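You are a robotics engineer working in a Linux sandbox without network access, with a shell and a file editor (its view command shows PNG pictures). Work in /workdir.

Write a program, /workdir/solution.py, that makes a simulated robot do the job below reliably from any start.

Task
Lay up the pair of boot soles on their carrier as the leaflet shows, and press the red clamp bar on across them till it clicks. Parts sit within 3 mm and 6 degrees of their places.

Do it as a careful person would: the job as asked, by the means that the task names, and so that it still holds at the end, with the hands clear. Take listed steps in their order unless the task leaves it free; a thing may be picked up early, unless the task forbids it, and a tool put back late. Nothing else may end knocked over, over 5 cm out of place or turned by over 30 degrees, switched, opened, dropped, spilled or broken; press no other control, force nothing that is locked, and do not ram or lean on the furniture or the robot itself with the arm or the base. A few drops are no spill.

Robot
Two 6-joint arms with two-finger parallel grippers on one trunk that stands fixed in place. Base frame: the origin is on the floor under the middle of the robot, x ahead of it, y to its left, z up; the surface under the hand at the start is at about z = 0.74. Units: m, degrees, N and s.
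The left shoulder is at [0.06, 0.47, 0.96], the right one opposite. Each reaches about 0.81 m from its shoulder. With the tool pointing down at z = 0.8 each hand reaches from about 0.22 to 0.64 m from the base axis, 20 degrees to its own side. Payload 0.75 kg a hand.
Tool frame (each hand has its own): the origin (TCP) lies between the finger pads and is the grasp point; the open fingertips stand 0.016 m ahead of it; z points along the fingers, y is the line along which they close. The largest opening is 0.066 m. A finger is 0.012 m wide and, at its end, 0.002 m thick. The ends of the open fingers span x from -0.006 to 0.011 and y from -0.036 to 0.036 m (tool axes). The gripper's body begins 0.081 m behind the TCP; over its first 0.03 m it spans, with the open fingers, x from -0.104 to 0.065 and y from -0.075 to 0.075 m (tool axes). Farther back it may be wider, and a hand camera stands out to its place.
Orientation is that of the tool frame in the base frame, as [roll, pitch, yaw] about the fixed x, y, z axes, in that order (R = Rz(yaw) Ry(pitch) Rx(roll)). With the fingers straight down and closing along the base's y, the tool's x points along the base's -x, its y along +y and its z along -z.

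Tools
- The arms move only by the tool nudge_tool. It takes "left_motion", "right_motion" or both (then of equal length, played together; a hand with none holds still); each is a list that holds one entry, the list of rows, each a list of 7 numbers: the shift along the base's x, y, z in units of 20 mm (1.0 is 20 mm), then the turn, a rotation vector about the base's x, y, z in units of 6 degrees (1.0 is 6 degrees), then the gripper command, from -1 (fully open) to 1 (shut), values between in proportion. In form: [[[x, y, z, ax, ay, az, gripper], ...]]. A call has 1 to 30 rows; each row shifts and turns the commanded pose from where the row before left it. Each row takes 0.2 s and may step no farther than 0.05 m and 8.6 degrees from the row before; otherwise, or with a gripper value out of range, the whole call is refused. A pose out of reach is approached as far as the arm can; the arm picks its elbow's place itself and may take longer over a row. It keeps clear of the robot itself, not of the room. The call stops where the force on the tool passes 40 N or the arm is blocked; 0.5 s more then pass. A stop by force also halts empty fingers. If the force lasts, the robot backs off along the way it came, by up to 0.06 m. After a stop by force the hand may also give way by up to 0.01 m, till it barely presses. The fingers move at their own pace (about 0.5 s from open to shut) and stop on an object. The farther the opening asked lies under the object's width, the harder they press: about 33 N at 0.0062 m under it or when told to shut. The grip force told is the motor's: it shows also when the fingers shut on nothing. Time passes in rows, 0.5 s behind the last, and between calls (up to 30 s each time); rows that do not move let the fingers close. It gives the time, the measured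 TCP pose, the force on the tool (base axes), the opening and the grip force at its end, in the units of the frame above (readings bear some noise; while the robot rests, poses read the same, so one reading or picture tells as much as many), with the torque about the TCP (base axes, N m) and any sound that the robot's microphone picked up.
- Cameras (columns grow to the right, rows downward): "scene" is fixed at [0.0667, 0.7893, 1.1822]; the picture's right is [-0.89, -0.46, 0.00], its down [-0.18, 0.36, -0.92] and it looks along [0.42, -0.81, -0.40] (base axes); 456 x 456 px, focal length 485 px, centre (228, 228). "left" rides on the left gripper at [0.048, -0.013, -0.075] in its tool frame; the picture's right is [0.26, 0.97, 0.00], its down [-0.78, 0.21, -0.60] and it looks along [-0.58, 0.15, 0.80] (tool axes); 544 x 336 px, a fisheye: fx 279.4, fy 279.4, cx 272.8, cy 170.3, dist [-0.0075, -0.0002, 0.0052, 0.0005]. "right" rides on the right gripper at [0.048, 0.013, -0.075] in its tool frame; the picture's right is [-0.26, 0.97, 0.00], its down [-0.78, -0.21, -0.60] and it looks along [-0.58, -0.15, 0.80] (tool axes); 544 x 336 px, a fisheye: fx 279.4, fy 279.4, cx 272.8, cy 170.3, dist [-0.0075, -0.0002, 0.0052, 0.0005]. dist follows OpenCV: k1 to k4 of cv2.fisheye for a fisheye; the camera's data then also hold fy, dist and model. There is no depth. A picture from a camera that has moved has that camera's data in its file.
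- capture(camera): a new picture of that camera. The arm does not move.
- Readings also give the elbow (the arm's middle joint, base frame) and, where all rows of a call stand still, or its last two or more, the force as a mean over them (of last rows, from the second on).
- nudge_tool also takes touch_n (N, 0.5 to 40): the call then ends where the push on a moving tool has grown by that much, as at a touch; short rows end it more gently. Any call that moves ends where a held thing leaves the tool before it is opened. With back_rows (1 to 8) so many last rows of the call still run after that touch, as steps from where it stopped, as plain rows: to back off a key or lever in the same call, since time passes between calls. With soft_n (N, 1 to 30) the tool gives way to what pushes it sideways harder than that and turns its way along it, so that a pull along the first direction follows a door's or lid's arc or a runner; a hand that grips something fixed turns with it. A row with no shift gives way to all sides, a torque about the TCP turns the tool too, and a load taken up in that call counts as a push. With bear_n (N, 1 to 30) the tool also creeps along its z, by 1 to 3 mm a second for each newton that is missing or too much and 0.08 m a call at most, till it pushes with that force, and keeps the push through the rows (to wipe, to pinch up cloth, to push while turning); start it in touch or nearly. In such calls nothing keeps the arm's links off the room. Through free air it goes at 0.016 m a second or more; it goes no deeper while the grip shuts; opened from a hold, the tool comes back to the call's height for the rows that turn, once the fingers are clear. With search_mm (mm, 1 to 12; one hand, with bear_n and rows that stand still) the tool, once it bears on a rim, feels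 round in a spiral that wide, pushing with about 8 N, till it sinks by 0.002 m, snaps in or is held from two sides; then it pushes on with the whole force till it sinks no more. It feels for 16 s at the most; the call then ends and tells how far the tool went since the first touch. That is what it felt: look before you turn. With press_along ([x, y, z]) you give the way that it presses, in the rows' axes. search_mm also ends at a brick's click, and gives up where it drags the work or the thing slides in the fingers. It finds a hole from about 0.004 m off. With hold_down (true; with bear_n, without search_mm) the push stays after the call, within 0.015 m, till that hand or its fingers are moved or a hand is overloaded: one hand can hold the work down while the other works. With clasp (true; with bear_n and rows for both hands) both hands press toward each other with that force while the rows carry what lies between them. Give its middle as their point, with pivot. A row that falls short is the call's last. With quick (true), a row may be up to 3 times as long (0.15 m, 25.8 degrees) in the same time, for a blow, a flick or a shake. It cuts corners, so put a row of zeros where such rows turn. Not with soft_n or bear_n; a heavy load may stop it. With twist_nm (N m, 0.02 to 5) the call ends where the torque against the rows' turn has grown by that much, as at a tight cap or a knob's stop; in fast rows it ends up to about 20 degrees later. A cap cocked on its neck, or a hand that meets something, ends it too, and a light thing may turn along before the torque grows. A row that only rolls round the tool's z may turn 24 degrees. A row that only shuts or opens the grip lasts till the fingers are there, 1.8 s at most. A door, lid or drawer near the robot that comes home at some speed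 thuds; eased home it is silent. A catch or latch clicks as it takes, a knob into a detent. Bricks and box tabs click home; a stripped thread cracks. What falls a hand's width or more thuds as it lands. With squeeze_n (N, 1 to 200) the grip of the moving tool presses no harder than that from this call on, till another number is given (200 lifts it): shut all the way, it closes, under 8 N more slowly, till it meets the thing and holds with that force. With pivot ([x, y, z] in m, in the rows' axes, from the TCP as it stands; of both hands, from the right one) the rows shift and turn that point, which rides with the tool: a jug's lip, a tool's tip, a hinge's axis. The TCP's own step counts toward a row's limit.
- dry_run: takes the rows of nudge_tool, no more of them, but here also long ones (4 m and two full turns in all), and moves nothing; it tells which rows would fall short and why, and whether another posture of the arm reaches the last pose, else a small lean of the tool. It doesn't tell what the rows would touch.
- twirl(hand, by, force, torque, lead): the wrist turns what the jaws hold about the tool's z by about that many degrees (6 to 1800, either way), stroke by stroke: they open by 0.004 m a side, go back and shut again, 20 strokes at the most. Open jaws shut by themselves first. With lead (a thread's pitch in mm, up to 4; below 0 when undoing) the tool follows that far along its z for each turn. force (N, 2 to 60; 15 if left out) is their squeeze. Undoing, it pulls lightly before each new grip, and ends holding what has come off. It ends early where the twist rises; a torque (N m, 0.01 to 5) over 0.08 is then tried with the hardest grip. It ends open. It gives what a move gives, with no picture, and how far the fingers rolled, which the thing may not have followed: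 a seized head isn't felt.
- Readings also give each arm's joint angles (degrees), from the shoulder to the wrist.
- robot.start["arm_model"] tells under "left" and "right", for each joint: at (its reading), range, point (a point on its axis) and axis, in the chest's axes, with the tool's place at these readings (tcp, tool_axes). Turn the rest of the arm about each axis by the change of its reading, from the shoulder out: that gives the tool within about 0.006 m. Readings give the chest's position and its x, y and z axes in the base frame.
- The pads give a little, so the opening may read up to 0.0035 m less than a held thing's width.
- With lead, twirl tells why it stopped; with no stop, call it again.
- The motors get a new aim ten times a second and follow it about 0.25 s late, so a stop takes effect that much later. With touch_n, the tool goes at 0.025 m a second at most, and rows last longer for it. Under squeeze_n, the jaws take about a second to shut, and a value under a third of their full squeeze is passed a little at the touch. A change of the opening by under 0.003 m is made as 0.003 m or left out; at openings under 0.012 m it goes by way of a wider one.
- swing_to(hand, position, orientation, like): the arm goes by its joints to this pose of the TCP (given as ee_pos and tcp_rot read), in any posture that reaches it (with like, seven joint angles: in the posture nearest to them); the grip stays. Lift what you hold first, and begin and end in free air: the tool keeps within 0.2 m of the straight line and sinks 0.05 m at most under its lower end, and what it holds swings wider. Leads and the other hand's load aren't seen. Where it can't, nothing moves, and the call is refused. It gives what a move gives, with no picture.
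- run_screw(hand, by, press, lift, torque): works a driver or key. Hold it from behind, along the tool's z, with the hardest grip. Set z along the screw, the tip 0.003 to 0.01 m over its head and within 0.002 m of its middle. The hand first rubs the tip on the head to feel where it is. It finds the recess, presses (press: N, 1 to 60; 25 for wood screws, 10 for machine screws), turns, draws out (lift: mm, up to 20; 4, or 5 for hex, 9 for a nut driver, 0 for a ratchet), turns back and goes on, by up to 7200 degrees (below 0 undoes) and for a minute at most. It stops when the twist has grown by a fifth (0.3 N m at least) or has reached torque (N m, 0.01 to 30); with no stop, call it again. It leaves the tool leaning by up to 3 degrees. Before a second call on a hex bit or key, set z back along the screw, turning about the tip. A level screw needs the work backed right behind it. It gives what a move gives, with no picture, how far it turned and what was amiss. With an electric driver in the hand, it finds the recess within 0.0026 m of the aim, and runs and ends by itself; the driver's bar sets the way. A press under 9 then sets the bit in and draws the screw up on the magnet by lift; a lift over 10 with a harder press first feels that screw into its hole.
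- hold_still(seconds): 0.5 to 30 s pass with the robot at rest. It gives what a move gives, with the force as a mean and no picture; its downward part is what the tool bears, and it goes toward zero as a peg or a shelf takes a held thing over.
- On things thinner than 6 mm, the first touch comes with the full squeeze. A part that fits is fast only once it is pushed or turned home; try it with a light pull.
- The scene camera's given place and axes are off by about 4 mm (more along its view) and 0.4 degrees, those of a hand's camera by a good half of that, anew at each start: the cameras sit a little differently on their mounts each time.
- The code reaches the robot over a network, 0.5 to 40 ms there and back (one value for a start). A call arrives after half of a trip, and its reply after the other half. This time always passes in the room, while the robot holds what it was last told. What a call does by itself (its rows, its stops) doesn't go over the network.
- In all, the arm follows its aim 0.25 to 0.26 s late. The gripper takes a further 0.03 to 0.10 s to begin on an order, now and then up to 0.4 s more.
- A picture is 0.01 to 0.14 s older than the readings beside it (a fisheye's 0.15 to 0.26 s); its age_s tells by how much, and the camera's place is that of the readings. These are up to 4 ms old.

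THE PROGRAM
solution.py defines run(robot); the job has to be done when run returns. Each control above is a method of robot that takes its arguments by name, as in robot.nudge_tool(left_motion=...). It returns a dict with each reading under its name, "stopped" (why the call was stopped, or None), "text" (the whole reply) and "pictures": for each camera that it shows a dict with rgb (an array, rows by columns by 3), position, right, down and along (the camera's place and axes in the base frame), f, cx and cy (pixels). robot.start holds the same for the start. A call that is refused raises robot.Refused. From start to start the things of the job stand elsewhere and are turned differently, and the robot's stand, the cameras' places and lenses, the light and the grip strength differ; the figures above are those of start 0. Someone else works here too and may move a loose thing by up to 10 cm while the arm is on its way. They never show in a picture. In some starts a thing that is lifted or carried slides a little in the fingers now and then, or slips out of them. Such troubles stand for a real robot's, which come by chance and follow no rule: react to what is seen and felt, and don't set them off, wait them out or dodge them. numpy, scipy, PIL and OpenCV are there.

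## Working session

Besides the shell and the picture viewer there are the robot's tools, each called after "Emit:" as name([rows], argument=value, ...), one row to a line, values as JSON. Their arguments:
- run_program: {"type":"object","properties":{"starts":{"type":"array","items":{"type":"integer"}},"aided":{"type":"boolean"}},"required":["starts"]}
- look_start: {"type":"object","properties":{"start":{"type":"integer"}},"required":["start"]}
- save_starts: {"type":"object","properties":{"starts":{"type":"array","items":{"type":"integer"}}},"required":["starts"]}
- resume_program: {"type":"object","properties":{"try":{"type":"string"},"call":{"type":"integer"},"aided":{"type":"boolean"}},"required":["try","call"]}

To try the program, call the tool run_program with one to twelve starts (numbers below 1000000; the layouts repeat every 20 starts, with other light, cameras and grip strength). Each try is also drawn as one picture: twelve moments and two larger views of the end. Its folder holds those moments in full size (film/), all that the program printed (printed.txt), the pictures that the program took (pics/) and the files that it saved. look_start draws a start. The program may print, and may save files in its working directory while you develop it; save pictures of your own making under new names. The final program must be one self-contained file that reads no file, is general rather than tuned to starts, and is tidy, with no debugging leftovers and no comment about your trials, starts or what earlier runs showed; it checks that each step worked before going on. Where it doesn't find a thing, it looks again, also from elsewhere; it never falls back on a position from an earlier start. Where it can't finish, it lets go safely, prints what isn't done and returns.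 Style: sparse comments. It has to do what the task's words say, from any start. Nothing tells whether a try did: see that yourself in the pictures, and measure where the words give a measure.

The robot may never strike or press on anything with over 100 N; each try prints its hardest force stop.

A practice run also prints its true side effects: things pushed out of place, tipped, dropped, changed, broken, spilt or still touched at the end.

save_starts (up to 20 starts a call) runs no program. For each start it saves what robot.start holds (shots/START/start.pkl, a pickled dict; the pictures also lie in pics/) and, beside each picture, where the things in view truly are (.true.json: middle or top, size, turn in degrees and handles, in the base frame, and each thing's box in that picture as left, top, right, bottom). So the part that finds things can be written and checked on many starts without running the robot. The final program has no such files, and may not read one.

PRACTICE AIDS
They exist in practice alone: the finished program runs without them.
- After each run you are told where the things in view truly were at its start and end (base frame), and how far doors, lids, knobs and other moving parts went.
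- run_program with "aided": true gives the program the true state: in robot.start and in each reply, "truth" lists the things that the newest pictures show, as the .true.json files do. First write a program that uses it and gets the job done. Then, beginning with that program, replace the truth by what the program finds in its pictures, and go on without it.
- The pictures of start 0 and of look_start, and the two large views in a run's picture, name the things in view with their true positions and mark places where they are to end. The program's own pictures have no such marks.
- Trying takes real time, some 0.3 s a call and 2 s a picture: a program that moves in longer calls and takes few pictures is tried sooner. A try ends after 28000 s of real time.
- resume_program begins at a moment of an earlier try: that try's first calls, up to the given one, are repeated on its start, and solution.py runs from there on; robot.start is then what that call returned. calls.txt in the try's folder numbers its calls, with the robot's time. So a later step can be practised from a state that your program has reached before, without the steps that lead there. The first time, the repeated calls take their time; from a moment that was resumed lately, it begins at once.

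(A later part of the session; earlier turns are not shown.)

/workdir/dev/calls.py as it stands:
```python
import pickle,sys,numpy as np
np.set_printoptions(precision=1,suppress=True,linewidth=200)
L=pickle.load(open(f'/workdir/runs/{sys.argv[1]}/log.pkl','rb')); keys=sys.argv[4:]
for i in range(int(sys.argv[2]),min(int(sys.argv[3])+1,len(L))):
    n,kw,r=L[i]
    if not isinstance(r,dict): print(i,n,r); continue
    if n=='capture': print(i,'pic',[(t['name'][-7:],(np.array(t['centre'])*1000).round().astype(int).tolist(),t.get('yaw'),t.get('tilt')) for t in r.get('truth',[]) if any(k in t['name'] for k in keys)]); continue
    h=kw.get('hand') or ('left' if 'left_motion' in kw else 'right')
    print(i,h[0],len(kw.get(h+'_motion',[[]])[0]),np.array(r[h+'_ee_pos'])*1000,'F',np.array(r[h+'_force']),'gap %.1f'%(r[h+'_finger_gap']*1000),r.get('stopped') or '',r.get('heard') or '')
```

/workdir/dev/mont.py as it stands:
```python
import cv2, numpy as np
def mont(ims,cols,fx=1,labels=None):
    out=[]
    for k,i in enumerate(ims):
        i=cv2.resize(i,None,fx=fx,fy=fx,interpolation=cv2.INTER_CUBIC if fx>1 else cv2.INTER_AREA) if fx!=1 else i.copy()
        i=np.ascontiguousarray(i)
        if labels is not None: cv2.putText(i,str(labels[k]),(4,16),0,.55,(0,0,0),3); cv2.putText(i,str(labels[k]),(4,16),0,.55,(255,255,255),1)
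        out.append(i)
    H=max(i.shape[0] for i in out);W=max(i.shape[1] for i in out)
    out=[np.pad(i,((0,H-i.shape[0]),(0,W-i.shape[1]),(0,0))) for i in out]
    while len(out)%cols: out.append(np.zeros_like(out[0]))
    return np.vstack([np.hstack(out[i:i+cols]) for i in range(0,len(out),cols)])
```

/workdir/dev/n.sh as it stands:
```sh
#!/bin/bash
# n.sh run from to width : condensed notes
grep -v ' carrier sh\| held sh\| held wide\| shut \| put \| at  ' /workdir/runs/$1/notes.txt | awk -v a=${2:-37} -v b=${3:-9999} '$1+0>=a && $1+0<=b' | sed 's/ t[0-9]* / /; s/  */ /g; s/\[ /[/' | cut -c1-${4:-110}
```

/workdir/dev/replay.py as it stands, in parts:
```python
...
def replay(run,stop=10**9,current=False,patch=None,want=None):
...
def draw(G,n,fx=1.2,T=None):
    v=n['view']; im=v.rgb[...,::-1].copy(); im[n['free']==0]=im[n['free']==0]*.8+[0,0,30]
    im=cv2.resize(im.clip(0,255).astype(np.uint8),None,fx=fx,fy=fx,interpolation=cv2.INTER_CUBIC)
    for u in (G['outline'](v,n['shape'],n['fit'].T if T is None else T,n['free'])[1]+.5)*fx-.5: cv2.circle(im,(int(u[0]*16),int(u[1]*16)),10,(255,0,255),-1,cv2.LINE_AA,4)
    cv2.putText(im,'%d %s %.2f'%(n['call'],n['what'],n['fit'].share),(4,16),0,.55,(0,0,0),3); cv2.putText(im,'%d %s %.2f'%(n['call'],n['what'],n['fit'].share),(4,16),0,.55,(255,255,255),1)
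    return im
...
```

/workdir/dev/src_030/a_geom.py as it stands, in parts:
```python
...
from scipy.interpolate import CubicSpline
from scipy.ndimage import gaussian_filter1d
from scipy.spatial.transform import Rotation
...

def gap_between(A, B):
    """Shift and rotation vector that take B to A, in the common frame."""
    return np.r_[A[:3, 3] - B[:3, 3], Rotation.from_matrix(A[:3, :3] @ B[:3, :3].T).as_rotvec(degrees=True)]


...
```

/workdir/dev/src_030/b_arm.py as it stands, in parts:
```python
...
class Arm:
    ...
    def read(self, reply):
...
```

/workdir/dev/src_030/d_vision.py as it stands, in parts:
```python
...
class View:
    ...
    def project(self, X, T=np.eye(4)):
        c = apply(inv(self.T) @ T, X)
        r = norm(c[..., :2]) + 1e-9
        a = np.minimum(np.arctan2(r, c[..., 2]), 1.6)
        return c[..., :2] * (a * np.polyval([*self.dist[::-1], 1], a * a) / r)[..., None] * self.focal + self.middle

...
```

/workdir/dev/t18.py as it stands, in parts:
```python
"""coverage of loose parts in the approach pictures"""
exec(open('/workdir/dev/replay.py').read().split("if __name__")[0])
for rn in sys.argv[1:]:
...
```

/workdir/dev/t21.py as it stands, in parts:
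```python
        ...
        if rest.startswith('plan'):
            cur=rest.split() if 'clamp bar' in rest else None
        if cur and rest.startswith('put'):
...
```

```bash
cd /workdir; dev/n.sh 030_start154 345 400 130 | grep -v ' dry ' | head -50; python3 dev/calls.py 030_start154 345 400 'heel cushion' 'left insole' 'carrier' | grep pic | cut -c1-220 | head -12
```

```text
349 TEXT stopped in row 12 (right hand): the held thing left the tool; the commanded pose is now the measured one 
349 TROUBLE the right arm stopped: stopped in row 12 (right hand): the held thing left the tool; the commanded pose is now the mea
358 left insole sh0.81 n450 [-2.09 1.64 5.69 -5.87 -0.53 -0.63 0.81 5.89]
358 left insole sh0.80 n447 [2.01 0.01 -1.45 -2.59 0.09 -0.9 0.8 2.59]
358 left insole sh0.73 n448 [-14.21 0.8 6.43 -3.07 0.43 -1.59 0.73 3.1 ]
362 left insole sh0.95 n281 [0.91 0.17 1.13 -1.1 0.39 -0.16 0.95 6.97]
371 right heel cushion sh0.84 n153 [0.83 -0.34 2.33 0.02 -0.01 0. 0.84 0.02]
371 inspect [0.83 -0.34 2.33 0.02 -0.01 0. 0.84]
371 right shank sh0.88 n297 [0.26 0.36 -0.25 -0.45 -0.57 0.36 0.88 0.73]
371 inspect [0.26 0.36 -0.25 -0.45 -0.57 0.36 0.88]
371 right forefoot pad sh0.89 n288 [-0.4 0.36 -0.14 0.26 -0.97 -0.26 0.89 1. ]
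371 inspect [-0.4 0.36 -0.14 0.26 -0.97 -0.26 0.89]
371 right heel counter sh0.92 n278 [0.62 0.08 0.24 -0.29 0.72 -0.03 0.92 0.78]
371 inspect [0.62 0.08 0.24 -0.29 0.72 -0.03 0.92]
371 right toe guard sh0.86 n149 [1.41 0.04 -1.58 -0.52 0.41 -1.74 0.86 0.66]
371 inspect [1.41 0.04 -1.58 -0.52 0.41 -1.74 0.86]
379 left heel cushion sh0.90 n60 [1.87 -1.63 -2.01 0.15 0.32 -0. 0.9 0.35]
379 inspect [1.87 -1.63 -2.01 0.15 0.32 -0. 0.9 ]
382 left heel cushion sh0.88 n60 [2.72 0.14 -1.65 -0.27 0.31 -0.01 0.88 0.41]
382 inspect [2.72 0.14 -1.65 -0.27 0.31 -0.01 0.88]
384 left heel cushion sh0.73 n120 [-1.05 -0.36 2.59 0.41 -0.33 0.13 0.73 0.53]
384 inspect [-1.05 -0.36 2.59 0.41 -0.33 0.13 0.73]
384 left shank sh0.89 n282 [0.18 -0.68 -0.25 -0.3 -0.39 -0.26 0.89 0.49]
384 inspect [0.18 -0.68 -0.25 -0.3 -0.39 -0.26 0.89]
384 left forefoot pad sh0.94 n264 [-0.81 0.6 0.16 -0.49 -0.38 0.2 0.94 0.62]
384 inspect [-0.81 0.6 0.16 -0.49 -0.38 0.2 0.94]
384 left heel counter sh0.91 n193 [-0.17 -0.59 -0.47 -0.35 0.01 0.66 0.91 0.35]
384 inspect [-0.17 -0.59 -0.47 -0.35 0.01 0.66 0.91]
384 left toe guard sh0.86 n172 [1.36 -0.6 -0.95 0.41 0.35 0.62 0.86 0.54]
384 inspect [1.36 -0.6 -0.95 0.41 0.35 0.62 0.86]
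384 plan left heel cushion left inf -50
392 left heel cushion sh0.89 n150 [1.21 -0.18 10.49 -0. 0.04 -0. 0.89 0.04]
392 left heel cushion sh0.52 n106 [0.2 0.21 4.66 0.04 0.15 -0. 0.52 0.16]
392 left heel cushion sh0.88 n150 [1.23 2.27 -6.37 -0.03 0.06 0. 0.88 0.07]
396 left heel cushion sh0.88 n120 [0.42 -0.47 0.09 0.17 0.95 -0.26 0.88 1. ]
396 left heel cushion sh0.42 n120 [-0.11 0.08 0.64 -19.84 0.07 -12.54 0.42 70.49]
396 left heel cushion sh0.84 n120 [0.44 -0.71 0.47 -0.01 0.92 -0.05 0.84 0.92]
396 inspect [0.44 -0.71 0.47 -0.01 0.92 -0.05 0.84]
396 TROUBLE there is no way to take the left heel cushion
398 plan left insole right 1.9 15
400 left insole sh0.94 n117 [-1.75 -0.67 -0.78 -0.6 0.09 -0.02 0.94 7.58]
348 pic [('carrier', [489, -100, 769], -90.0, 0), ('cushion', [385, -27, 777], -92.0, 0), (' insole', [498, -499, 784], -86.0, 1), ('cushion', [385, -175, 777], -176.0, 0)]
353 pic [('carrier', [489, -100, 769], -90.0, 0), ('cushion', [385, -27, 777], -92.0, 0), (' insole', [539, -426, 758], -90.0, 8), ('cushion', [385, -175, 777], -176.0, 0)]
355 pic [('carrier', [489, -100, 769], -90.0, 0), ('cushion', [385, -27, 777], -92.0, 0), (' insole', [539, -426, 758], -90.0, 8), ('cushion', [385, -175, 777], -176.0, 0)]
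358 pic [('carrier', [489, -100, 769], -90.0, 0), ('cushion', [385, -27, 777], -92.0, 0), (' insole', [539, -426, 758], -90.0, 8), ('cushion', [385, -175, 777], -176.0, 0)]
360 pic [('carrier', [489, -100, 769], -90.0, 0), ('cushion', [385, -27, 777], -92.0, 0), (' insole', [539, -426, 758], -90.0, 8), ('cushion', [385, -175, 777], -176.0, 0)]
362 pic [('carrier', [489, -100, 769], -90.0, 0), ('cushion', [385, -27, 777], -92.0, 0), (' insole', [539, -426, 758], -90.0, 8), ('cushion', [385, -175, 777], -176.0, 0)]
364 pic [('carrier', [489, -100, 769], -90.0, 0), ('cushion', [385, -27, 777], -92.0, 0), (' insole', [539, -426, 758], -90.0, 8), ('cushion', [385, -175, 777], -176.0, 0)]
366 pic [('carrier', [489, -100, 769], -90.0, 0), ('cushion', [385, -27, 777], -92.0, 0), (' insole', [539, -426, 758], -90.0, 8), ('cushion', [385, -175, 777], -176.0, 0)]
368 pic [('carrier', [489, -100, 769], -90.0, 0), ('cushion', [385, -27, 777], -92.0, 0), (' insole', [539, -426, 758], -90.0, 8), ('cushion', [385, -175, 777], -176.0, 0)]
371 pic [('carrier', [489, -100, 769], -90.0, 0), ('cushion', [385, -27, 777], -92.0, 0), (' insole', [539, -426, 758], -90.0, 8), ('cushion', [385, -175, 777], -176.0, 0)]
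374 pic [('carrier', [489, -100, 769], -90.0, 0), ('cushion', [385, -27, 777], -92.0, 0), (' insole', [539, -426, 758], -90.0, 8), ('cushion', [385, -175, 777], -176.0, 0)]
376 pic [('carrier', [489, -100, 769], -90.0, 0), ('cushion', [385, -27, 777], -92.0, 0), (' insole', [539, -426, 758], -90.0, 8), ('cushion', [385, -175, 777], -176.0, 0)]
```

```bash
cd /workdir; awk '$1+0>=420 && $1+0<=446' runs/030_start148/notes.txt | grep -E 'carrier' | sed 's/  */ /g' | cut -c1-130; python3 dev/replay.py 030_start148 425:carrier 427:carrier '430:heel counter' 431:carrier '433:heel counter' '435:heel counter'
```

```text
421 t924 carrier sh0.56 n199 [-1.55 0.96 -2.46 -0.79 0.88 -2.03]
423 t928 carrier sh0.87 n124 [-2.93 1.91 -0.1 -0.06 -0.06 0. ]
425 t931 carrier sh0.86 n119 [-0.05 -0.27 -1.57 -0.53 0.59 -1.39]
427 t936 carrier sh0.85 n83 [ 0.15 1.53 1.1 0.94 0.48 -0.1 ]
430 t945 carrier sh0.87 n108 [ 1.79 -1.75 -2.94 1.35 -0.11 0.71]
431 t945 carrier sh0.90 n105 [ 1.83 -0.43 -3.5 1.55 -0.47 0.24]
433 t950 carrier sh0.82 n93 [ 0.43 -0.3 -0.6 -1.31 -3.2 0.25]
435 t956 carrier sh0.69 n119 [-1.26 2.34 2.68 0.58 0.73 -1.51]
438 t968 carrier sh0.83 n131 [ 0.28 -1.32 1.51 -0.15 1.31 1.09]
440 t972 carrier sh0.90 n104 [ 1.29 0.51 -0.17 0.34 -0.26 -0.34]
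443 t981 carrier sh0.94 n111 [ 1.58 0.47 -0.18 0.07 0.02 -0.42]
446 t995 carrier sh0.67 n110 [ 0.07 -0.23 -0.86 -0.48 0.37 -1.06]
```

View /workdir/v/a.png

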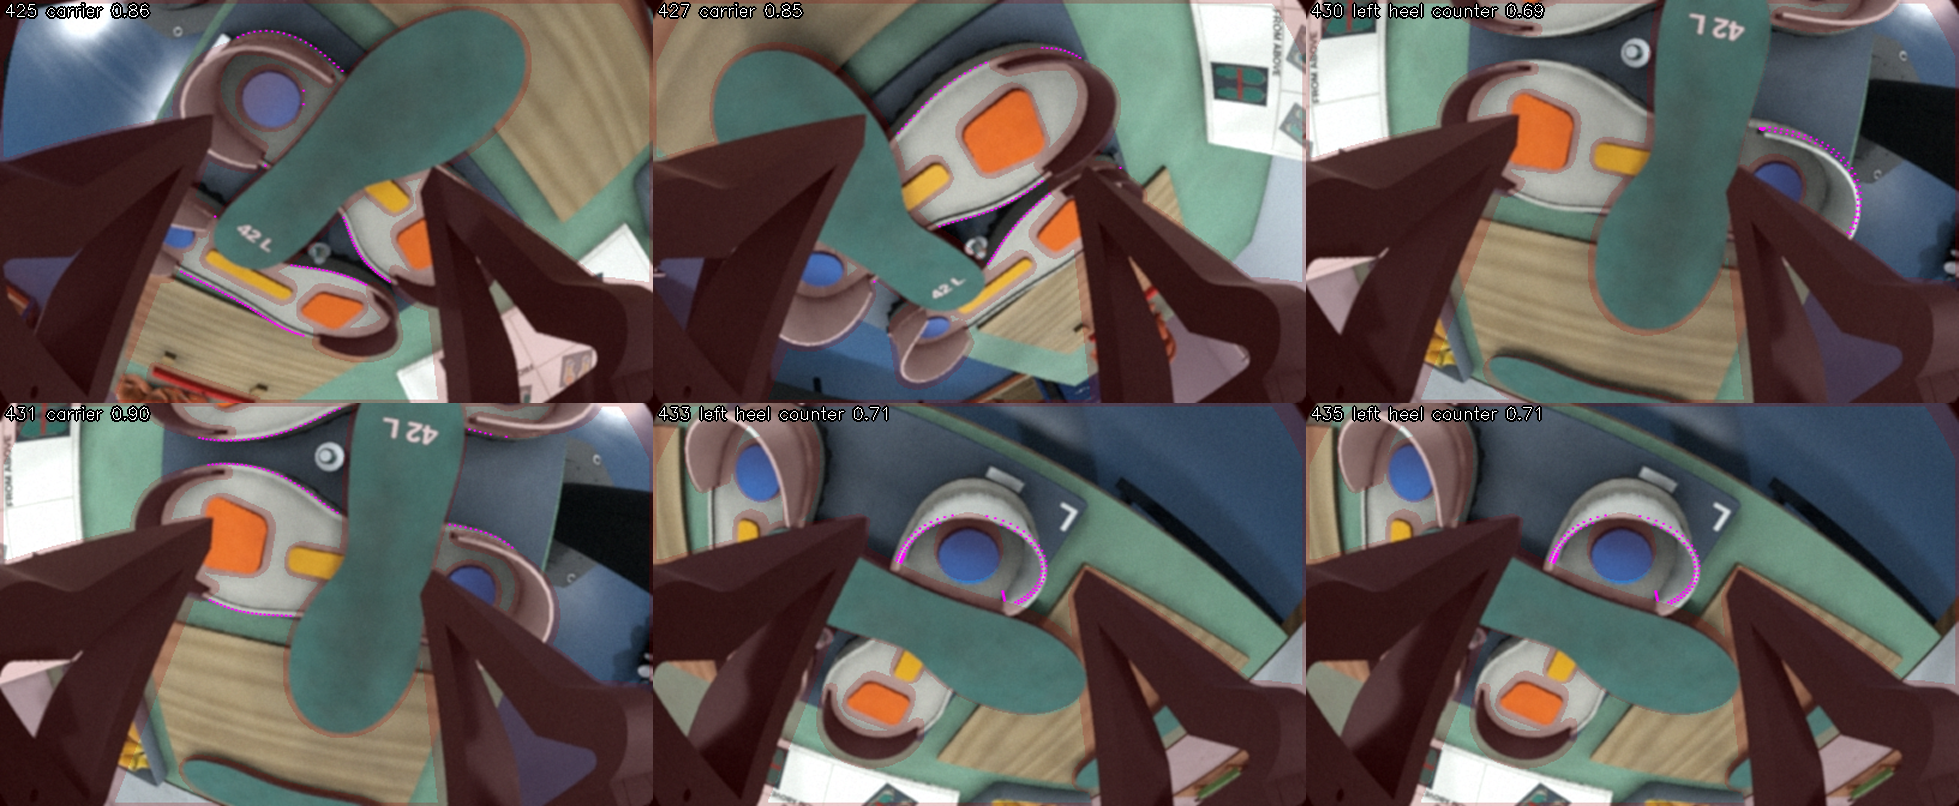

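```bash
cd /workdir; awk '$1+0>=335 && $1+0<=470' runs/030_start153/notes.txt | grep -v ' dry ' | sed 's/  */ /g' | cut -c1-120 | head -64; python3 dev/calls.py 030_start153 335 465 'toe guard' 'carrier' | grep pic | cut -c1-160 | head -30
```

```text
335 t719 carrier sh0.93 n186 [ 0.5 0.21 0.68 -0.21 0.25 -0.16]
337 t723 carrier sh0.94 n95 [ 0.27 0.52 0.79 -0.53 -0.04 -0.04]
337 t723 left toe guard sh0.85 n218 [ 0.65 -0.79 0.23 0.11 0.44 -0.33 0.85 0.46]
337 t723 inspect [ 0.65 -0.79 0.23 0.11 0.44 -0.33 0.85]
337 t723 plan right toe guard right 6.7 25
341 t741 carrier sh0.93 n89 [-0.4 0.32 0.98 0.19 0.19 0.04]
341 t741 right toe guard sh0.86 n136 [-0.8 -0.23 2.17 -1.75 -0.57 1.06 0.86 1.19]
343 t747 at [-0.48 -0.3 -0.63 -0.31 0.08 0.14]
344 t748 shut 2.1 33.0
346 t750 held sh0.87 n75 [ 0.34 -0.59 -0.28 0.82 1.68 -1.78]
346 t750 carrier sh0.94 n93 [-0.56 0.23 0.91 0.34 0.28 0.5 ]
346 t750 put 4.6 False
349 t767 held sh0.85 n43 [-0.01 -0. -0. -0. 0.04 0. ]
349 t767 carrier sh0.90 n105 [-0.46 -0.83 0.19 -0.01 -0.22 0.15]
352 t772 held sh0.83 n43 [-0.01 -0. 0. 0. 0.02 0.01]
352 t772 carrier sh0.89 n95 [-0.72 -0.31 0.13 0.04 -0.24 -0.03]
352 t772 poke [-0.13 -1.91 0.39 2.13 0.38 0.44 -0.9 ]
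356 t777 plan right toe guard right 1.6 40
359 t789 carrier sh0.90 n84 [0.98 0.3 0.79 0.4 0.15 0.13]
359 t789 right toe guard sh0.83 n172 [-0.41 -0.01 -0.94 0.33 0.82 0.28 0.83 0.65]
361 t794 at [ 0.35 -0.03 1.15 -0.12 -0.24 -0.14]
362 t796 shut 2.4 33.3
364 t798 held sh0.86 n108 [-1. 0.84 -1.98 0.61 0.93 -0.12]
364 t798 put 0.1 True
366 t803 held sh0.75 n70 [ 0. 0. -0. 0. -0.04 -0. ]
366 t803 carrier sh0.91 n131 [-1.52 1. 0.52 0.48 0.27 0.39]
373 t816 held sh0.75 n70 [ 0. 0. -0. 0. -0.05 -0. ]
373 t816 carrier sh0.46 n158 [-0.32 -7.24 -2.3 0.79 -1.16 -2.39]
373 t816 poke [-0.73 1.22 0.02 1.42 3.12 4.02 -0.7 ]
375 t818 held sh0.69 n70 [ 0. 0. -0. 0. -0.06 -0. ]
375 t818 carrier sh0.45 n153 [-2.55 -6.19 0.54 -0.44 -0.43 -0.89]
382 t830 held sh0.73 n70 [-0.02 0. 0. 0. 0.13 -0. ]
382 t830 carrier sh0.47 n145 [-3.15 -7.35 1.92 -1.07 -1.54 -2.91]
382 t830 TROUBLE the carrier is not seen where it was
390 t848 carrier sh0.87 n173 [-2.46 -1.21 2.19 -0.14 -0.49 0.2 ]
392 t854 carrier sh0.94 n86 [1.23 0.27 1.17 0.78 0.72 0.24]
394 t859 carrier sh0.96 n202 [ 0.52 -0.11 0.2 -0.15 0.2 0.22]
394 t859 right toe guard sh0.86 n394 [-0.37 0.66 -0.59 -0.16 -0.09 0.84 0.86 0.18]
394 t859 right toe guard sh0.86 n394 [ -0.39 0.65 -12.51 -0.16 -0.09 0.83 0.86 0.19]
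396 t865 carrier sh0.96 n169 [ 0.29 0.34 -0.2 -0.03 0.09 0.01]
398 t870 carrier sh0.94 n142 [ 0.65 0.05 0.35 0.36 0.24 -0.04]
398 t870 right toe guard sh0.82 n364 [-0.13 -0.03 -0.1 0.12 0.26 -0.2 0.82 0.17]
400 t876 carrier sh0.96 n291 [ 0.12 1.49 -0.27 0.44 -0.26 -0.06]
400 t876 plan right toe guard right 2.6 40
403 t887 right toe guard sh0.83 n151 [ 0.12 0.06 -0.1 0.24 0.36 0.15 0.83 0.57]
405 t892 at [-0.56 0.23 0.51 0.1 0.38 -0.08]
406 t893 shut 1.8 32.9
408 t896 held sh0.82 n116 [-2.17 1.02 -2.35 1.06 0.46 -0.99]
408 t896 held wide sh0.82 n117 [-2.49 0.79 -2.8 0.86 0.3 -0.69]
408 t896 put 0.1 True
410 t902 held sh0.67 n75 [ 0.02 -0. -0. -0. -0.14 -0. ]
410 t902 carrier sh0.89 n128 [-0.41 0.87 0.6 0.67 0.14 0.48]
417 t914 held sh0.66 n75 [ 0.02 -0. -0. -0. -0.12 -0. ]
417 t914 carrier sh0.85 n114 [0.15 0.36 0.2 0.65 0.51 0.11]
417 t914 poke [-0.64 1.16 0.17 1.31 5.55 6.46 1.4 ]
419 t916 held sh0.69 n75 [ 0.02 -0. -0. 0. -0.15 -0.01]
419 t916 carrier sh0.88 n137 [-0.1 0.52 0.76 0.62 0.12 0.36]
430 t937 held sh0.76 n75 [ 0.01 0. -0. 0. -0.14 -0.01]
430 t937 carrier sh0.88 n114 [-0.92 -0.23 -1.07 0.59 0.09 0.6 ]
430 t937 poke [ 0.59 -0.97 -0.59 0.95 3.45 3.76 -0.4 ]
432 t939 held sh0.67 n75 [ 0.02 -0. -0. 0. -0.15 -0.01]
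432 t939 carrier sh0.88 n139 [ 0.34 0.47 -0.07 0.4 0.3 0.17]
441 t956 held sh0.58 n75 [ 0.02 -0. -0. -0. -0.12 -0. ]
441 t956 carrier sh0.91 n137 [-0.07 0.39 -0.6 0.47 0.26 0.16]
335 pic [('carrier', [512, -6, 769], -90.0, 0), ('e guard', [629, 52, 789], -97.0, 0), ('e guard', [705, -247, 766], 72.0, 0)]
337 pic [('carrier', [512, -6, 769], -90.0, 0), ('e guard', [629, 52, 789], -97.0, 0), ('e guard', [705, -247, 766], 72.0, 0)]
341 pic [('carrier', [512, -6, 769], -90.0, 0), ('e guard', [629, 52, 789], -97.0, 0), ('e guard', [705, -247, 766], 72.0, 0)]
346 pic [('carrier', [512, -6, 769], -90.0, 0), ('e guard', [629, 52, 789], -97.0, 0), ('e guard', [704, -247, 789], 70.0, 0)]
349 pic [('carrier', [512, -6, 769], -90.0, 0), ('e guard', [629, 52, 789], -97.0, 0), ('e guard', [467, -194, 778], -30.0, 2)]
352 pic [('carrier', [512, -6, 769], -90.0, 0), ('e guard', [629, 52, 789], -97.0, 0), ('e guard', [468, -196, 767], -29.0, 1)]
359 pic [('carrier', [512, -6, 769], -90.0, 0), ('e guard', [629, 52, 789], -97.0, 0), ('e guard', [468, -196, 766], -29.0, 0)]
364 pic [('carrier', [512, -6, 769], -90.0, 0), ('e guard', [629, 52, 789], -97.0, 0), ('e guard', [468, -196, 790], -30.0, 1)]
366 pic [('carrier', [512, -6, 769], -90.0, 0), ('e guard', [629, 52, 789], -97.0, 0), ('e guard', [627, -68, 806], -84.0, 2)]
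373 pic [('carrier', [512, -6, 769], -90.0, 0), ('e guard', [629, 52, 789], -97.0, 0), ('e guard', [628, -65, 793], -84.0, 1)]
375 pic [('carrier', [512, -6, 769], -90.0, 0), ('e guard', [629, 52, 789], -97.0, 0), ('e guard', [626, -66, 802], -84.0, 1)]
382 pic [('carrier', [512, -6, 769], -90.0, 0), ('e guard', [629, 52, 789], -97.0, 0), ('e guard', [629, -66, 794], -84.0, 1)]
390 pic [('carrier', [512, -6, 769], -90.0, 0), ('e guard', [629, 52, 789], -97.0, 0), ('e guard', [470, -198, 766], -29.0, 0)]
392 pic [('carrier', [512, -6, 769], -90.0, 0), ('e guard', [629, 52, 789], -97.0, 0), ('e guard', [470, -198, 766], -29.0, 0)]
394 pic [('carrier', [512, -6, 769], -90.0, 0), ('e guard', [629, 52, 789], -97.0, 0), ('e guard', [470, -198, 766], -29.0, 0)]
396 pic [('carrier', [512, -6, 769], -90.0, 0), ('e guard', [629, 52, 789], -97.0, 0), ('e guard', [470, -198, 766], -29.0, 0)]
398 pic [('carrier', [512, -6, 769], -90.0, 0), ('e guard', [629, 52, 789], -97.0, 0), ('e guard', [470, -198, 766], -29.0, 0)]
400 pic [('carrier', [512, -6, 769], -90.0, 0), ('e guard', [629, 52, 789], -97.0, 0), ('e guard', [470, -198, 766], -29.0, 0)]
403 pic [('carrier', [512, -6, 769], -90.0, 0), ('e guard', [629, 52, 789], -97.0, 0), ('e guard', [470, -198, 766], -29.0, 0)]
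408 pic [('carrier', [512, -6, 769], -90.0, 0), ('e guard', [629, 52, 789], -97.0, 0), ('e guard', [471, -196, 791], -30.0, 2)]
410 pic [('carrier', [512, -6, 769], -90.0, 0), ('e guard', [629, 52, 789], -97.0, 0), ('e guard', [625, -67, 806], -83.0, 2)]
417 pic [('carrier', [512, -6, 769], -90.0, 0), ('e guard', [629, 52, 789], -97.0, 0), ('e guard', [627, -64, 795], -83.0, 1)]
419 pic [('carrier', [512, -6, 769], -90.0, 0), ('e guard', [629, 52, 789], -97.0, 0), ('e guard', [627, -64, 803], -83.0, 1)]
430 pic [('carrier', [512, -6, 769], -90.0, 0), ('e guard', [629, 52, 789], -97.0, 0), ('e guard', [628, -65, 792], -84.0, 1)]
432 pic [('carrier', [512, -6, 769], -90.0, 0), ('e guard', [629, 52, 789], -97.0, 0), ('e guard', [629, -65, 801], -84.0, 1)]
441 pic [('carrier', [512, -6, 769], -90.0, 0), ('e guard', [629, 52, 789], -97.0, 0), ('e guard', [631, -65, 798], -83.0, 1)]
443 pic [('carrier', [512, -6, 769], -90.0, 0), ('e guard', [629, 52, 789], -97.0, 0), ('e guard', [631, -65, 802], -84.0, 1)]
446 pic [('carrier', [512, -6, 769], -90.0, 0), ('e guard', [629, 52, 789], -97.0, 0), ('e guard', [630, -62, 799], -84.0, 1)]
448 pic [('carrier', [512, -6, 769], -90.0, 0), ('e guard', [629, 52, 789], -97.0, 0), ('e guard', [631, -62, 800], -84.0, 1)]
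451 pic [('carrier', [512, -6, 769], -90.0, 0), ('e guard', [629, 52, 789], -97.0, 0), ('e guard', [628, -66, 792], -84.0, 0)]
```

```bash
cd /workdir; awk '$1+0>=295 && $1+0<=382' runs/030_start197/notes.txt | grep -v ' dry \| carrier ' | sed 's/  */ /g' | cut -c1-120 | head -64; python3 dev/calls.py 030_start197 296 350 'pad' | cut -c1-160
```

```text
295 t652 left forefoot pad sh0.85 n192 [-0.08 0.29 0.1 -0.4 -0.63 -2.8 0.85 0.75]
295 t652 inspect [-0.08 0.29 0.1 -0.4 -0.63 -2.8 0.85]
295 t652 plan right forefoot pad right 2.3 25
299 t666 right forefoot pad sh0.87 n96 [ 2.02 2.78 -0.34 0.2 -0.38 0.88 0.87 0.19]
302 t672 at [ 0.72 0.28 0.96 0.09 -0.27 0.02]
303 t674 shut 45.400000000000006 31.9
305 t676 held sh0.72 n71 [-1.1 0.25 -0.89 1.27 -0.37 1.39]
305 t676 held wide sh0.74 n72 [-1.17 0.1 -1.39 2.09 -1.14 1.32]
305 t676 put 0.9 True
306 TEXT stopped in row 18 (right hand): the held thing left the tool; the commanded pose is now the measured one 
306 t680 TROUBLE the right arm stopped: stopped in row 18 (right hand): the held thing left the tool; the commanded pose
315 t701 right forefoot pad sh0.91 n288 [ 0.37 0.22 1.68 -0.02 0.86 -3.36 0.91 0.86]
315 t701 right forefoot pad sh0.68 n288 [ 0.34 -0.8 2.08 0.18 0.25 6.61 0.68 0.31]
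319 t712 right forefoot pad sh0.81 n192 [ 0.47 -0.17 -0.89 -0.74 0.29 -0.49 0.81 1.36]
319 t712 right forefoot pad sh0.23 n192 [-4.17 3.8 3.32 0.3 0.01 -1.34 0.23 89.31]
321 t717 plan right forefoot pad right 2.0 35
323 t722 right forefoot pad sh0.89 n96 [ 0.72 0.79 2.21 -0.01 0. 0.38 0.89 1.37]
325 t727 at [-0.3 -0.11 -0.77 0. -0.06 0.2 ]
326 t728 shut 0.0 24.9
330 t734 TROUBLE the fingers missed the right forefoot pad
332 t738 plan right forefoot pad right 3.5 35
334 t742 right forefoot pad sh0.90 n96 [-1.4 -7.46 -1.78 -0.03 0.11 2.53 0.9 0.12]
336 t746 at [ 0.74 -0.13 -0.14 0.05 -0.14 -0.19]
337 TEXT stopped in row 2 (right hand): the held thing left the tool; the commanded pose is now the measured one 
337 t748 TROUBLE the right arm stopped: stopped in row 2 (right hand): the held thing left the tool; the commanded pose 
341 t754 plan right forefoot pad right 4.9 35
343 t759 right forefoot pad sh0.91 n96 [ 9.02 -4.14 -0.3 0.12 -0.06 16.43 0.91 0.13]
346 t767 at [ 0.22 -0.13 0.67 -0.06 -0.17 -0.09]
347 TEXT stopped in row 2 (right hand): the held thing left the tool; the commanded pose is now the measured one 
347 t768 TROUBLE the right arm stopped: stopped in row 2 (right hand): the held thing left the tool; the commanded pose 
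351 t774 plan right forefoot pad right 4.9 40
353 t780 right forefoot pad sh0.90 n96 [ 9.72 0.03 -1.36 -0.05 0.1 16.33 0.9 0.11]
358 t793 at [ 2.13 1.1 1.32 0.06 -0.51 0.09]
359 t795 shut 46.4 30.2
361 t797 held sh0.76 n69 [-1.26 0.41 0.52 -0.95 -0. 0.71]
361 t797 held wide sh0.76 n69 [-1.26 0.49 0.62 -1.38 -0.04 0.69]
361 t797 put 0.2 True
363 t801 held sh0.78 n69 [-0.01 0.05 0.09 -0.13 -0.05 -0.2 ]
363 t801 held wide sh0.79 n69 [-0.04 0.21 0.27 -0.95 -0.32 -0.27]
366 t806 held sh0.71 n69 [-0.02 0.02 0.02 -0.15 -0.01 -0.1 ]
366 t806 held wide sh0.74 n69 [-0.06 0.17 0.09 -1.24 -0.18 -0.09]
366 t806 poke [ 0.72 1.26 0.41 1.24 5.66 6.3 -1.2 ]
368 t808 held sh0.80 n69 [-0.03 0.05 0.09 -0.13 -0.06 -0.22]
368 t808 held wide sh0.82 n69 [-0.07 0.2 0.23 -1.04 -0.48 -0.2 ]
375 t820 held sh0.79 n70 [-0.02 0.07 0.05 -0.07 -0.03 -0.25]
375 t820 held wide sh0.79 n69 [-0.04 0.18 0.16 -0.55 -0.12 -0.39]
375 t820 poke [-0.62 0.52 -0.03 0.77 2.6 2.78 -0.2 ]
382 t832 right forefoot pad sh0.89 n192 [-0.38 -0.65 0.2 0.69 -0.33 -0.53 0.89 0.77]
382 t832 inspect [-0.38 -0.65 0.2 0.69 -0.33 -0.53 0.89]
382 t832 plan left heel counter left 0.5 10
296 l 30 [363.4 412.9 999.8] F [ 2.4 -0.4  0. ] gap 66.0  
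297 r 30 [ 656.6 -266.1  815. ] F [-4.7 -2.3  1.1] gap 65.8  
298 r 1 [ 657.1 -266.   815.5] F [2.3 1.5 0. ] gap 65.8  
299 pic [('oot pad', [601, 13, 777], -100.0, 0), ('oot pad', [651, -261, 754], -90.0, 0)]
300 r 2 [ 657.  -265.8  815.2] F [ 2.9  0.4 -0.3] gap 65.8  
301 r 12 [ 658.  -264.5  771.5] F [-3.4 -1.9 -0.2] gap 65.8  
302 r 10 [ 657.1 -264.7  768.2] F [ 3.   0.7 -0.8] gap 65.8  
303 r 2 [ 656.8 -264.7  768. ] F [3.7 1.6 0.1] gap 45.4  
304 r 8 [ 658.  -263.9  792.7] F [ 3.9  1.6 -0.8] gap 45.4  
305 pic [('oot pad', [601, 13, 777], -100.0, 0), ('oot pad', [652, -261, 779], -89.0, 1)]
306 r 22 [ 607.2 -120.3  814.1] F [ 2.3  0.6 -0.9] gap 0.0 stopped in row 18 (right hand): the held thing left the tool; the commanded pose is now the measured 
307 r 5 [ 605.8 -121.4  860.2] F [ 0.4  0.6 -1.4] gap 0.0  
308 r 0 [ 599.4 -126.3  846.8] F [ 7.3  4.8 -0.5] gap 0.0  
309 r 17 [ 608.5 -219.   944.1] F [ 0.2  0.7 -1.2] gap 66.0  
310 pic [('oot pad', [602, 13, 777], -99.0, 0), ('oot pad', [608, -126, 783], -104.0, 0)]
311 r 30 [ 482.5 -133.6  933.3] F [ 2.5  1.7 -1.5] gap 66.0  
312 r 1 [ 483.5 -133.1  933.6] F [ 3.1  1.4 -0.6] gap 66.0  
313 pic [('oot pad', [602, 13, 777], -99.0, 0), ('oot pad', [608, -126, 783], -104.0, 0)]
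314 r 26 [ 560.  -104.   963.5] F [0.3 0.9 0. ] gap 66.0  
315 pic [('oot pad', [602, 13, 777], -99.0, 0), ('oot pad', [608, -126, 783], -104.0, 0)]
316 r 16 [ 566.5 -104.   904.8] F [-0.6  0.7 -0.7] gap 66.0  
317 pic [('oot pad', [602, 13, 777], -99.0, 0), ('oot pad', [608, -126, 783], -104.0, 0)]
318 r 27 [ 548.8 -169.3  892.3] F [ 2.2  1.2 -0.7] gap 66.0  
319 pic [('oot pad', [602, 13, 777], -99.0, 0), ('oot pad', [608, -126, 783], -104.0, 0)]
320 r 15 [ 470.  -118.6  971.1] F [1.  1.4 0.1] gap 66.0  
321 pic [('oot pad', [602, 13, 777], -99.0, 0), ('oot pad', [608, -126, 783], -104.0, 0)]
322 r 26 [ 614.2 -135.5  844.2] F [-3.3 -2.3 -1.5] gap 66.0  
323 pic [('oot pad', [602, 13, 777], -99.0, 0), ('oot pad', [608, -126, 783], -104.0, 0)]
324 r 2 [ 614.2 -135.3  844.8] F [-3.4 -1.9 -0.5] gap 66.0  
325 r 13 [ 614.4 -135.8  797.2] F [ 0.9  1.4 -0.8] gap 66.0  
326 r 2 [ 614.  -133.8  800.7] F [ 0.2 -0.4  1.6] gap 0.0  
327 r 1 [ 613.9 -134.4  801.3] F [-2.4 -1.7 -0.3] gap 0.0  
328 r 2 [ 614.3 -133.8  801.2] F [ 3.5  1.9 -0.4] gap 65.6  
329 r 11 [ 613.4 -134.2  843.9] F [ 2.2  1.  -0.6] gap 65.6  
330 r 2 [ 613.4 -134.2  844.1] F [ 1.4  1.  -0.4] gap 65.6  
331 r 17 [ 552.9 -149.2  959.4] F [1.7 1.5 0.4] gap 65.6  
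332 pic [('oot pad', [602, 11, 777], -99.0, 0), ('oot pad', [608, -133, 783], -101.0, 0)]
333 r 16 [ 615.4 -136.2  847. ] F [-2.9 -1.7  0. ] gap 65.6  
334 pic [('oot pad', [602, 11, 777], -99.0, 0), ('oot pad', [608, -133, 783], -101.0, 0)]
335 r 2 [ 615.5 -136.1  847.4] F [-2.2 -1.5  0.2] gap 65.6  
336 r 14 [ 614.5 -143.   795. ] F [0.1 0.4 0.5] gap 65.6  
337 r 2 [ 615.7 -139.1  800.8] F [-1.7 -0.4  0.2] gap 0.0 stopped in row 2 (right hand): the held thing left the tool; the commanded pose is now the measured on
338 r 5 [ 614.6 -139.8  849.4] F [ 0.4 -0.5 -2.2] gap 0.0  
339 r 0 [ 615.  -139.4  851.3] F [ 1.7  1.5 -0.1] gap 0.0  
340 r 16 [ 551.9 -150.4  963.5] F [-2.2 -0.9 -0.9] gap 66.0  
341 pic [('oot pad', [603, 9, 777], -99.0, 0), ('oot pad', [617, -137, 783], -85.0, 0)]
342 r 17 [ 614.4 -142.9  839.7] F [1.2 0.6 0.8] gap 66.0  
343 pic [('oot pad', [603, 9, 777], -99.0, 0), ('oot pad', [617, -137, 783], -85.0, 0)]
344 r 2 [ 614.7 -142.8  839.9] F [ 3.3  3.3 -0.8] gap 66.0  
345 r 18 [ 623.  -142.9  796.3] F [-2.7 -1.9  0.5] gap 66.0  
346 r 10 [ 623.4 -144.8  793.5] F [-0.7 -1.1 -0.4] gap 66.0  
347 r 2 [ 623.8 -140.6  798.7] F [ 1.2  0.8 -0.8] gap 0.0 stopped in row 2 (right hand): the held thing left the tool; the commanded pose is now the measured on
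348 r 5 [ 622.8 -141.8  845.5] F [-0.3  1.1 -1.4] gap 0.0  
349 r 0 [ 623.  -141.5  846.1] F [0.9 0.5 0.2] gap 0.0  
350 r 17 [ 553.6 -149.8  960.4] F [4.5 3.4 1.4] gap 66.0  
```

```bash
cd /workdir; cat > dev/t22.py <<'E'
import sys; sys.argv=['x']; __name__='x'
exec(open('/workdir/dev/replay.py').read())
G,N=replay('030_start153',382,want=[366,373,375,382]); ims=[]
for n in N:
    if n['what']!='carrier': continue
    v=n['view']; C=G['CARRIER']
    prior=G['twist'](-np.array(n['data'])) 
    T0=n['fit'].T@G['shift'](*C.centre); d=np.array(n['data'])
    P=G['pose'](G['twist'](-d)[:3,:3]@T0[:3,:3],T0[:3,3]-d[:3])@G['shift'](*-C.centre)
    f=G['Fit']([v],C,'light',P,[10,10,4,2,2,3],free=[n['free']])
    f2=G['lock']([v],C,'light',P,[8,8,0,0,0,2],[10,10,4,2,2,3],free=[n['free']],tries=8)
    print(n['call'],round(n['fit'].share,2),n['data'],round(f.share,2),f.count,G['gap_between'](f.T@G['shift'](*C.centre),P@G['shift'](*C.centre)),round(f2.share,2))
    if n['call'] in (366,373,382): ims+= [draw(G,n),draw(G,dict(n,fit=f))]
cv2.imwrite('/workdir/v/a.png',mont(ims[::2]+ims[1::2],3))
E
python3 dev/t22.py
```

```text
366 0.91 [-1.52  1.    0.52  0.48  0.27  0.39] 0.91 131 [-1.43  0.89  0.65  0.44  0.26  0.38] 0.91
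373 0.46 [-0.32 -7.24 -2.3   0.79 -1.16 -2.39] 0.89 113 [-0.49  0.14  0.9   0.31  0.14  0.17] 0.89
375 0.45 [-2.55 -6.19  0.54 -0.44 -0.43 -0.89] 0.77 124 [-0.38  0.66  1.37 -2.77 -0.1  -0.49] 0.9
382 0.47 [-3.15 -7.35  1.92 -1.07 -1.54 -2.91] 0.64 117 [ 0.44 -0.31  2.49 -2.93  0.37 -0.17] 0.9
```

View /workdir/v/a.png

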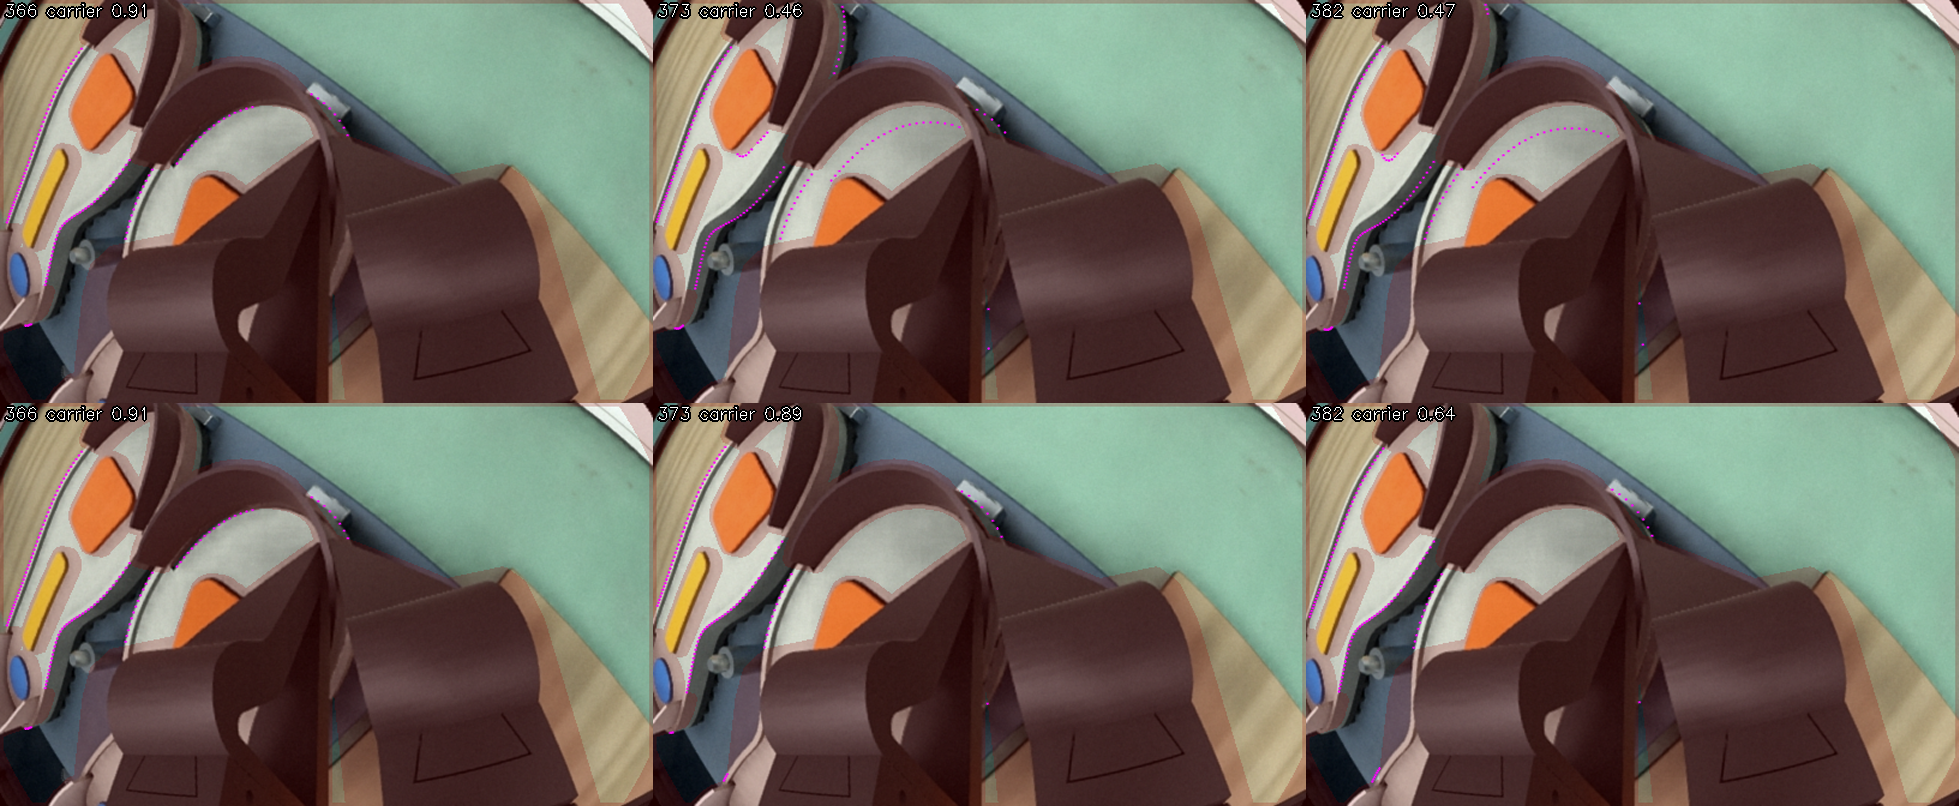

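```bash
cd /workdir; cat > dev/t23.py <<'E'
import sys; sys.argv=['x']; __name__='x'
exec(open('/workdir/dev/replay.py').read())
import pickle
G,N=replay('030_start157',765,want=set(range(645,766))); ims=[]
keep=[]
for n in N:
    if n['view'] is None or not(n['what']=='clamp bar' or n['what']=='held') or n['fit'].share<.8: continue
    v=n['view']; T=n['fit'].T
    hole=G['circle'](5.3,24); X=G['lifted'](hole,14)
    uv=v.project(X,T); 
    if not (G['sample'](v.free,uv)>0).all(): continue
    rs=np.arange(3,8.01,.1); P=np.stack([G['lifted'](hole/5.3*r,14) for r in rs],1)
    prof=G['sample'](v.rgb,v.project(P,T))[...,0]
    r=rs[np.gradient(G['gaussian_filter1d'](prof,2,axis=1),axis=1).argmax(1)]
    A=np.c_[hole/5.3,np.ones(24)]; w=np.ones(24)
    for _ in range(6):
        s=np.linalg.lstsq(A*w[:,None],r*w,rcond=None)[0]; w=1/np.sqrt(1+((r-A@s)/.2)**2)
    print(n['call'],n['what'],n['fit'].count,s.round(2),np.median(abs(r-A@s)).round(2))
E
python3 dev/t23.py
```

```text
651 clamp bar 177 [-2.55 -0.11  5.12] 0.39
657 held 101 [-2.44 -0.04  5.28] 0.28
660 held 101 [-1.69  0.73  4.99] 0.7
665 held 101 [-2.54  0.1   5.24] 0.3
667 held 101 [-2.58  0.06  5.19] 0.36
670 held 100 [-2.46  0.31  5.28] 0.4
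672 held 99 [-2.47  0.13  5.18] 0.47
675 held 101 [-2.41  0.34  5.25] 0.39
677 held 99 [-1.77  0.62  5.01] 0.72
684 held 100 [-2.55  0.07  5.27] 0.28
686 held 100 [-1.91  0.26  4.8 ] 0.67
691 held 100 [-1.96 -0.56  5.59] 0.88
693 held 99 [-2.23 -0.64  5.45] 0.39
696 held 101 [-2.64  0.1   5.17] 0.44
698 held 101 [-2.49  0.17  5.19] 0.47
701 held 110 [-1.97 -0.56  5.47] 1.12
714 clamp bar 67 [-1.31 -0.66  5.37] 1.1
720 held 80 [ 0.81 -0.31  5.19] 1.2
722 held 78 [ 0.05 -0.64  5.66] 1.38
727 held 78 [0.77 0.06 5.04] 1.31
729 held 78 [-1.14 -0.27  5.13] 1.16
734 held 78 [-0.47 -0.25  4.72] 1.06
736 held 78 [-1.06 -0.52  5.39] 1.36
739 held 78 [0.46 0.21 5.48] 1.12
741 held 78 [-0.01 -0.12  5.01] 1.28
744 held 78 [0.61 0.04 5.17] 1.25
746 held 78 [-0.67  0.11  4.91] 1.21
751 held 78 [-1.05  0.07  5.69] 1.12
753 held 78 [-0.7  -0.3   5.67] 1.25
756 held 78 [-0.64 -0.15  5.17] 1.31
763 clamp bar 107 [ 0.15 -0.    5.42] 0.12
```

```bash
cd /workdir; cat > dev/t23.py <<'E'
import sys; runs=sys.argv[1:]; sys.argv=['x']; __name__='x'
exec(open('/workdir/dev/replay.py').read())
ims=[]
for run in runs:
  run,a,b=run.split(':')
  G,N=replay(run,int(b),want=set(range(int(a),int(b)+1)))
  for n in N:
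    if n['view'] is None or not(n['what']=='clamp bar' or n['what']=='held') or n['fit'].share<.7: continue
    v=n['view']; T=n['fit'].T
    hole=G['circle'](5.3,24); X=G['lifted'](hole,14)
    uv=v.project(X,T); 
    if not (G['sample'](v.free,uv)>0).all(): continue
    best=[]
    for dx in np.arange(-5,5.1,.2):
      for dy in np.arange(-1,1.1,.2):
        for r in (5,5.2,5.4,5.6,5.8):
          f=lambda rr:G['sample'](v.rgb,v.project(G['lifted'](hole/5.3*rr+[dx,dy],14),T))[...,0]
          best.append((np.tanh((f(r+.5)-f(r-.5))/60).mean(),dx,dy,r))
    eye=G['apply'](G['inv'](T),v.T[:3,3])
    print(run,n['call'],n['what'],n['fit'].count,np.round(max(best),2),eye.round())
    if len(ims)<6 and n['what']=='clamp bar': ims.append(draw(G,n))
cv2.imwrite('/workdir/v/a.png',mont(ims,3))
E
python3 dev/t23.py 030_start157:645:660 030_start141:455:494 030_start140:450:494
```

```text
030_start157 651 clamp bar 177 [ 0.74 -4.2   0.2   5.4 ] [-152.   15.  117.]
030_start157 657 held 101 [ 0.76 -4.2   0.2   5.6 ] [-129.   15.   72.]
030_start157 660 held 101 [ 0.69 -4.8   0.4   5.4 ] [-129.   15.   72.]
030_start141 460 clamp bar 134 [ 0.88  0.2  -0.    5.6 ] [-20.  10. 154.]
030_start141 465 held 107 [ 0.75 -1.    0.2   5.8 ] [-23.  13. 108.]
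030_start141 468 held 104 [ 0.88 -0.4  -0.    5.8 ] [-22.  13. 108.]
030_start141 473 held 106 [ 0.91 -0.4  -0.    5.6 ] [-22.  13. 108.]
030_start141 480 clamp bar 106 [0.78 0.2  0.2  5.4 ] [   0. -105.  171.]
030_start141 493 clamp bar 101 [ 0.84 -0.2   0.2   5.4 ] [ 46.  73. 180.]
030_start140 456 clamp bar 143 [ 0.9 -0.4 -0.   5.6] [ -1.  12. 152.]
030_start140 461 held 91 [ 0.85 -0.2   0.2   5.6 ] [ -1.  14. 107.]
030_start140 464 held 90 [0.69 0.   0.6  5.8 ] [  0.  14. 106.]
030_start140 467 held 89 [0.92 0.2  0.2  5.8 ] [  1.  14. 106.]
030_start140 474 clamp bar 104 [ 0.75 -0.2  -0.    5.4 ] [   7. -103.  169.]
030_start140 489 clamp bar 106 [ 0.67 -1.    0.4   5.6 ] [103.  13. 163.]
030_start140 492 clamp bar 178 [0.85 0.4  0.2  5.4 ] [-15.  -9. 199.]
```

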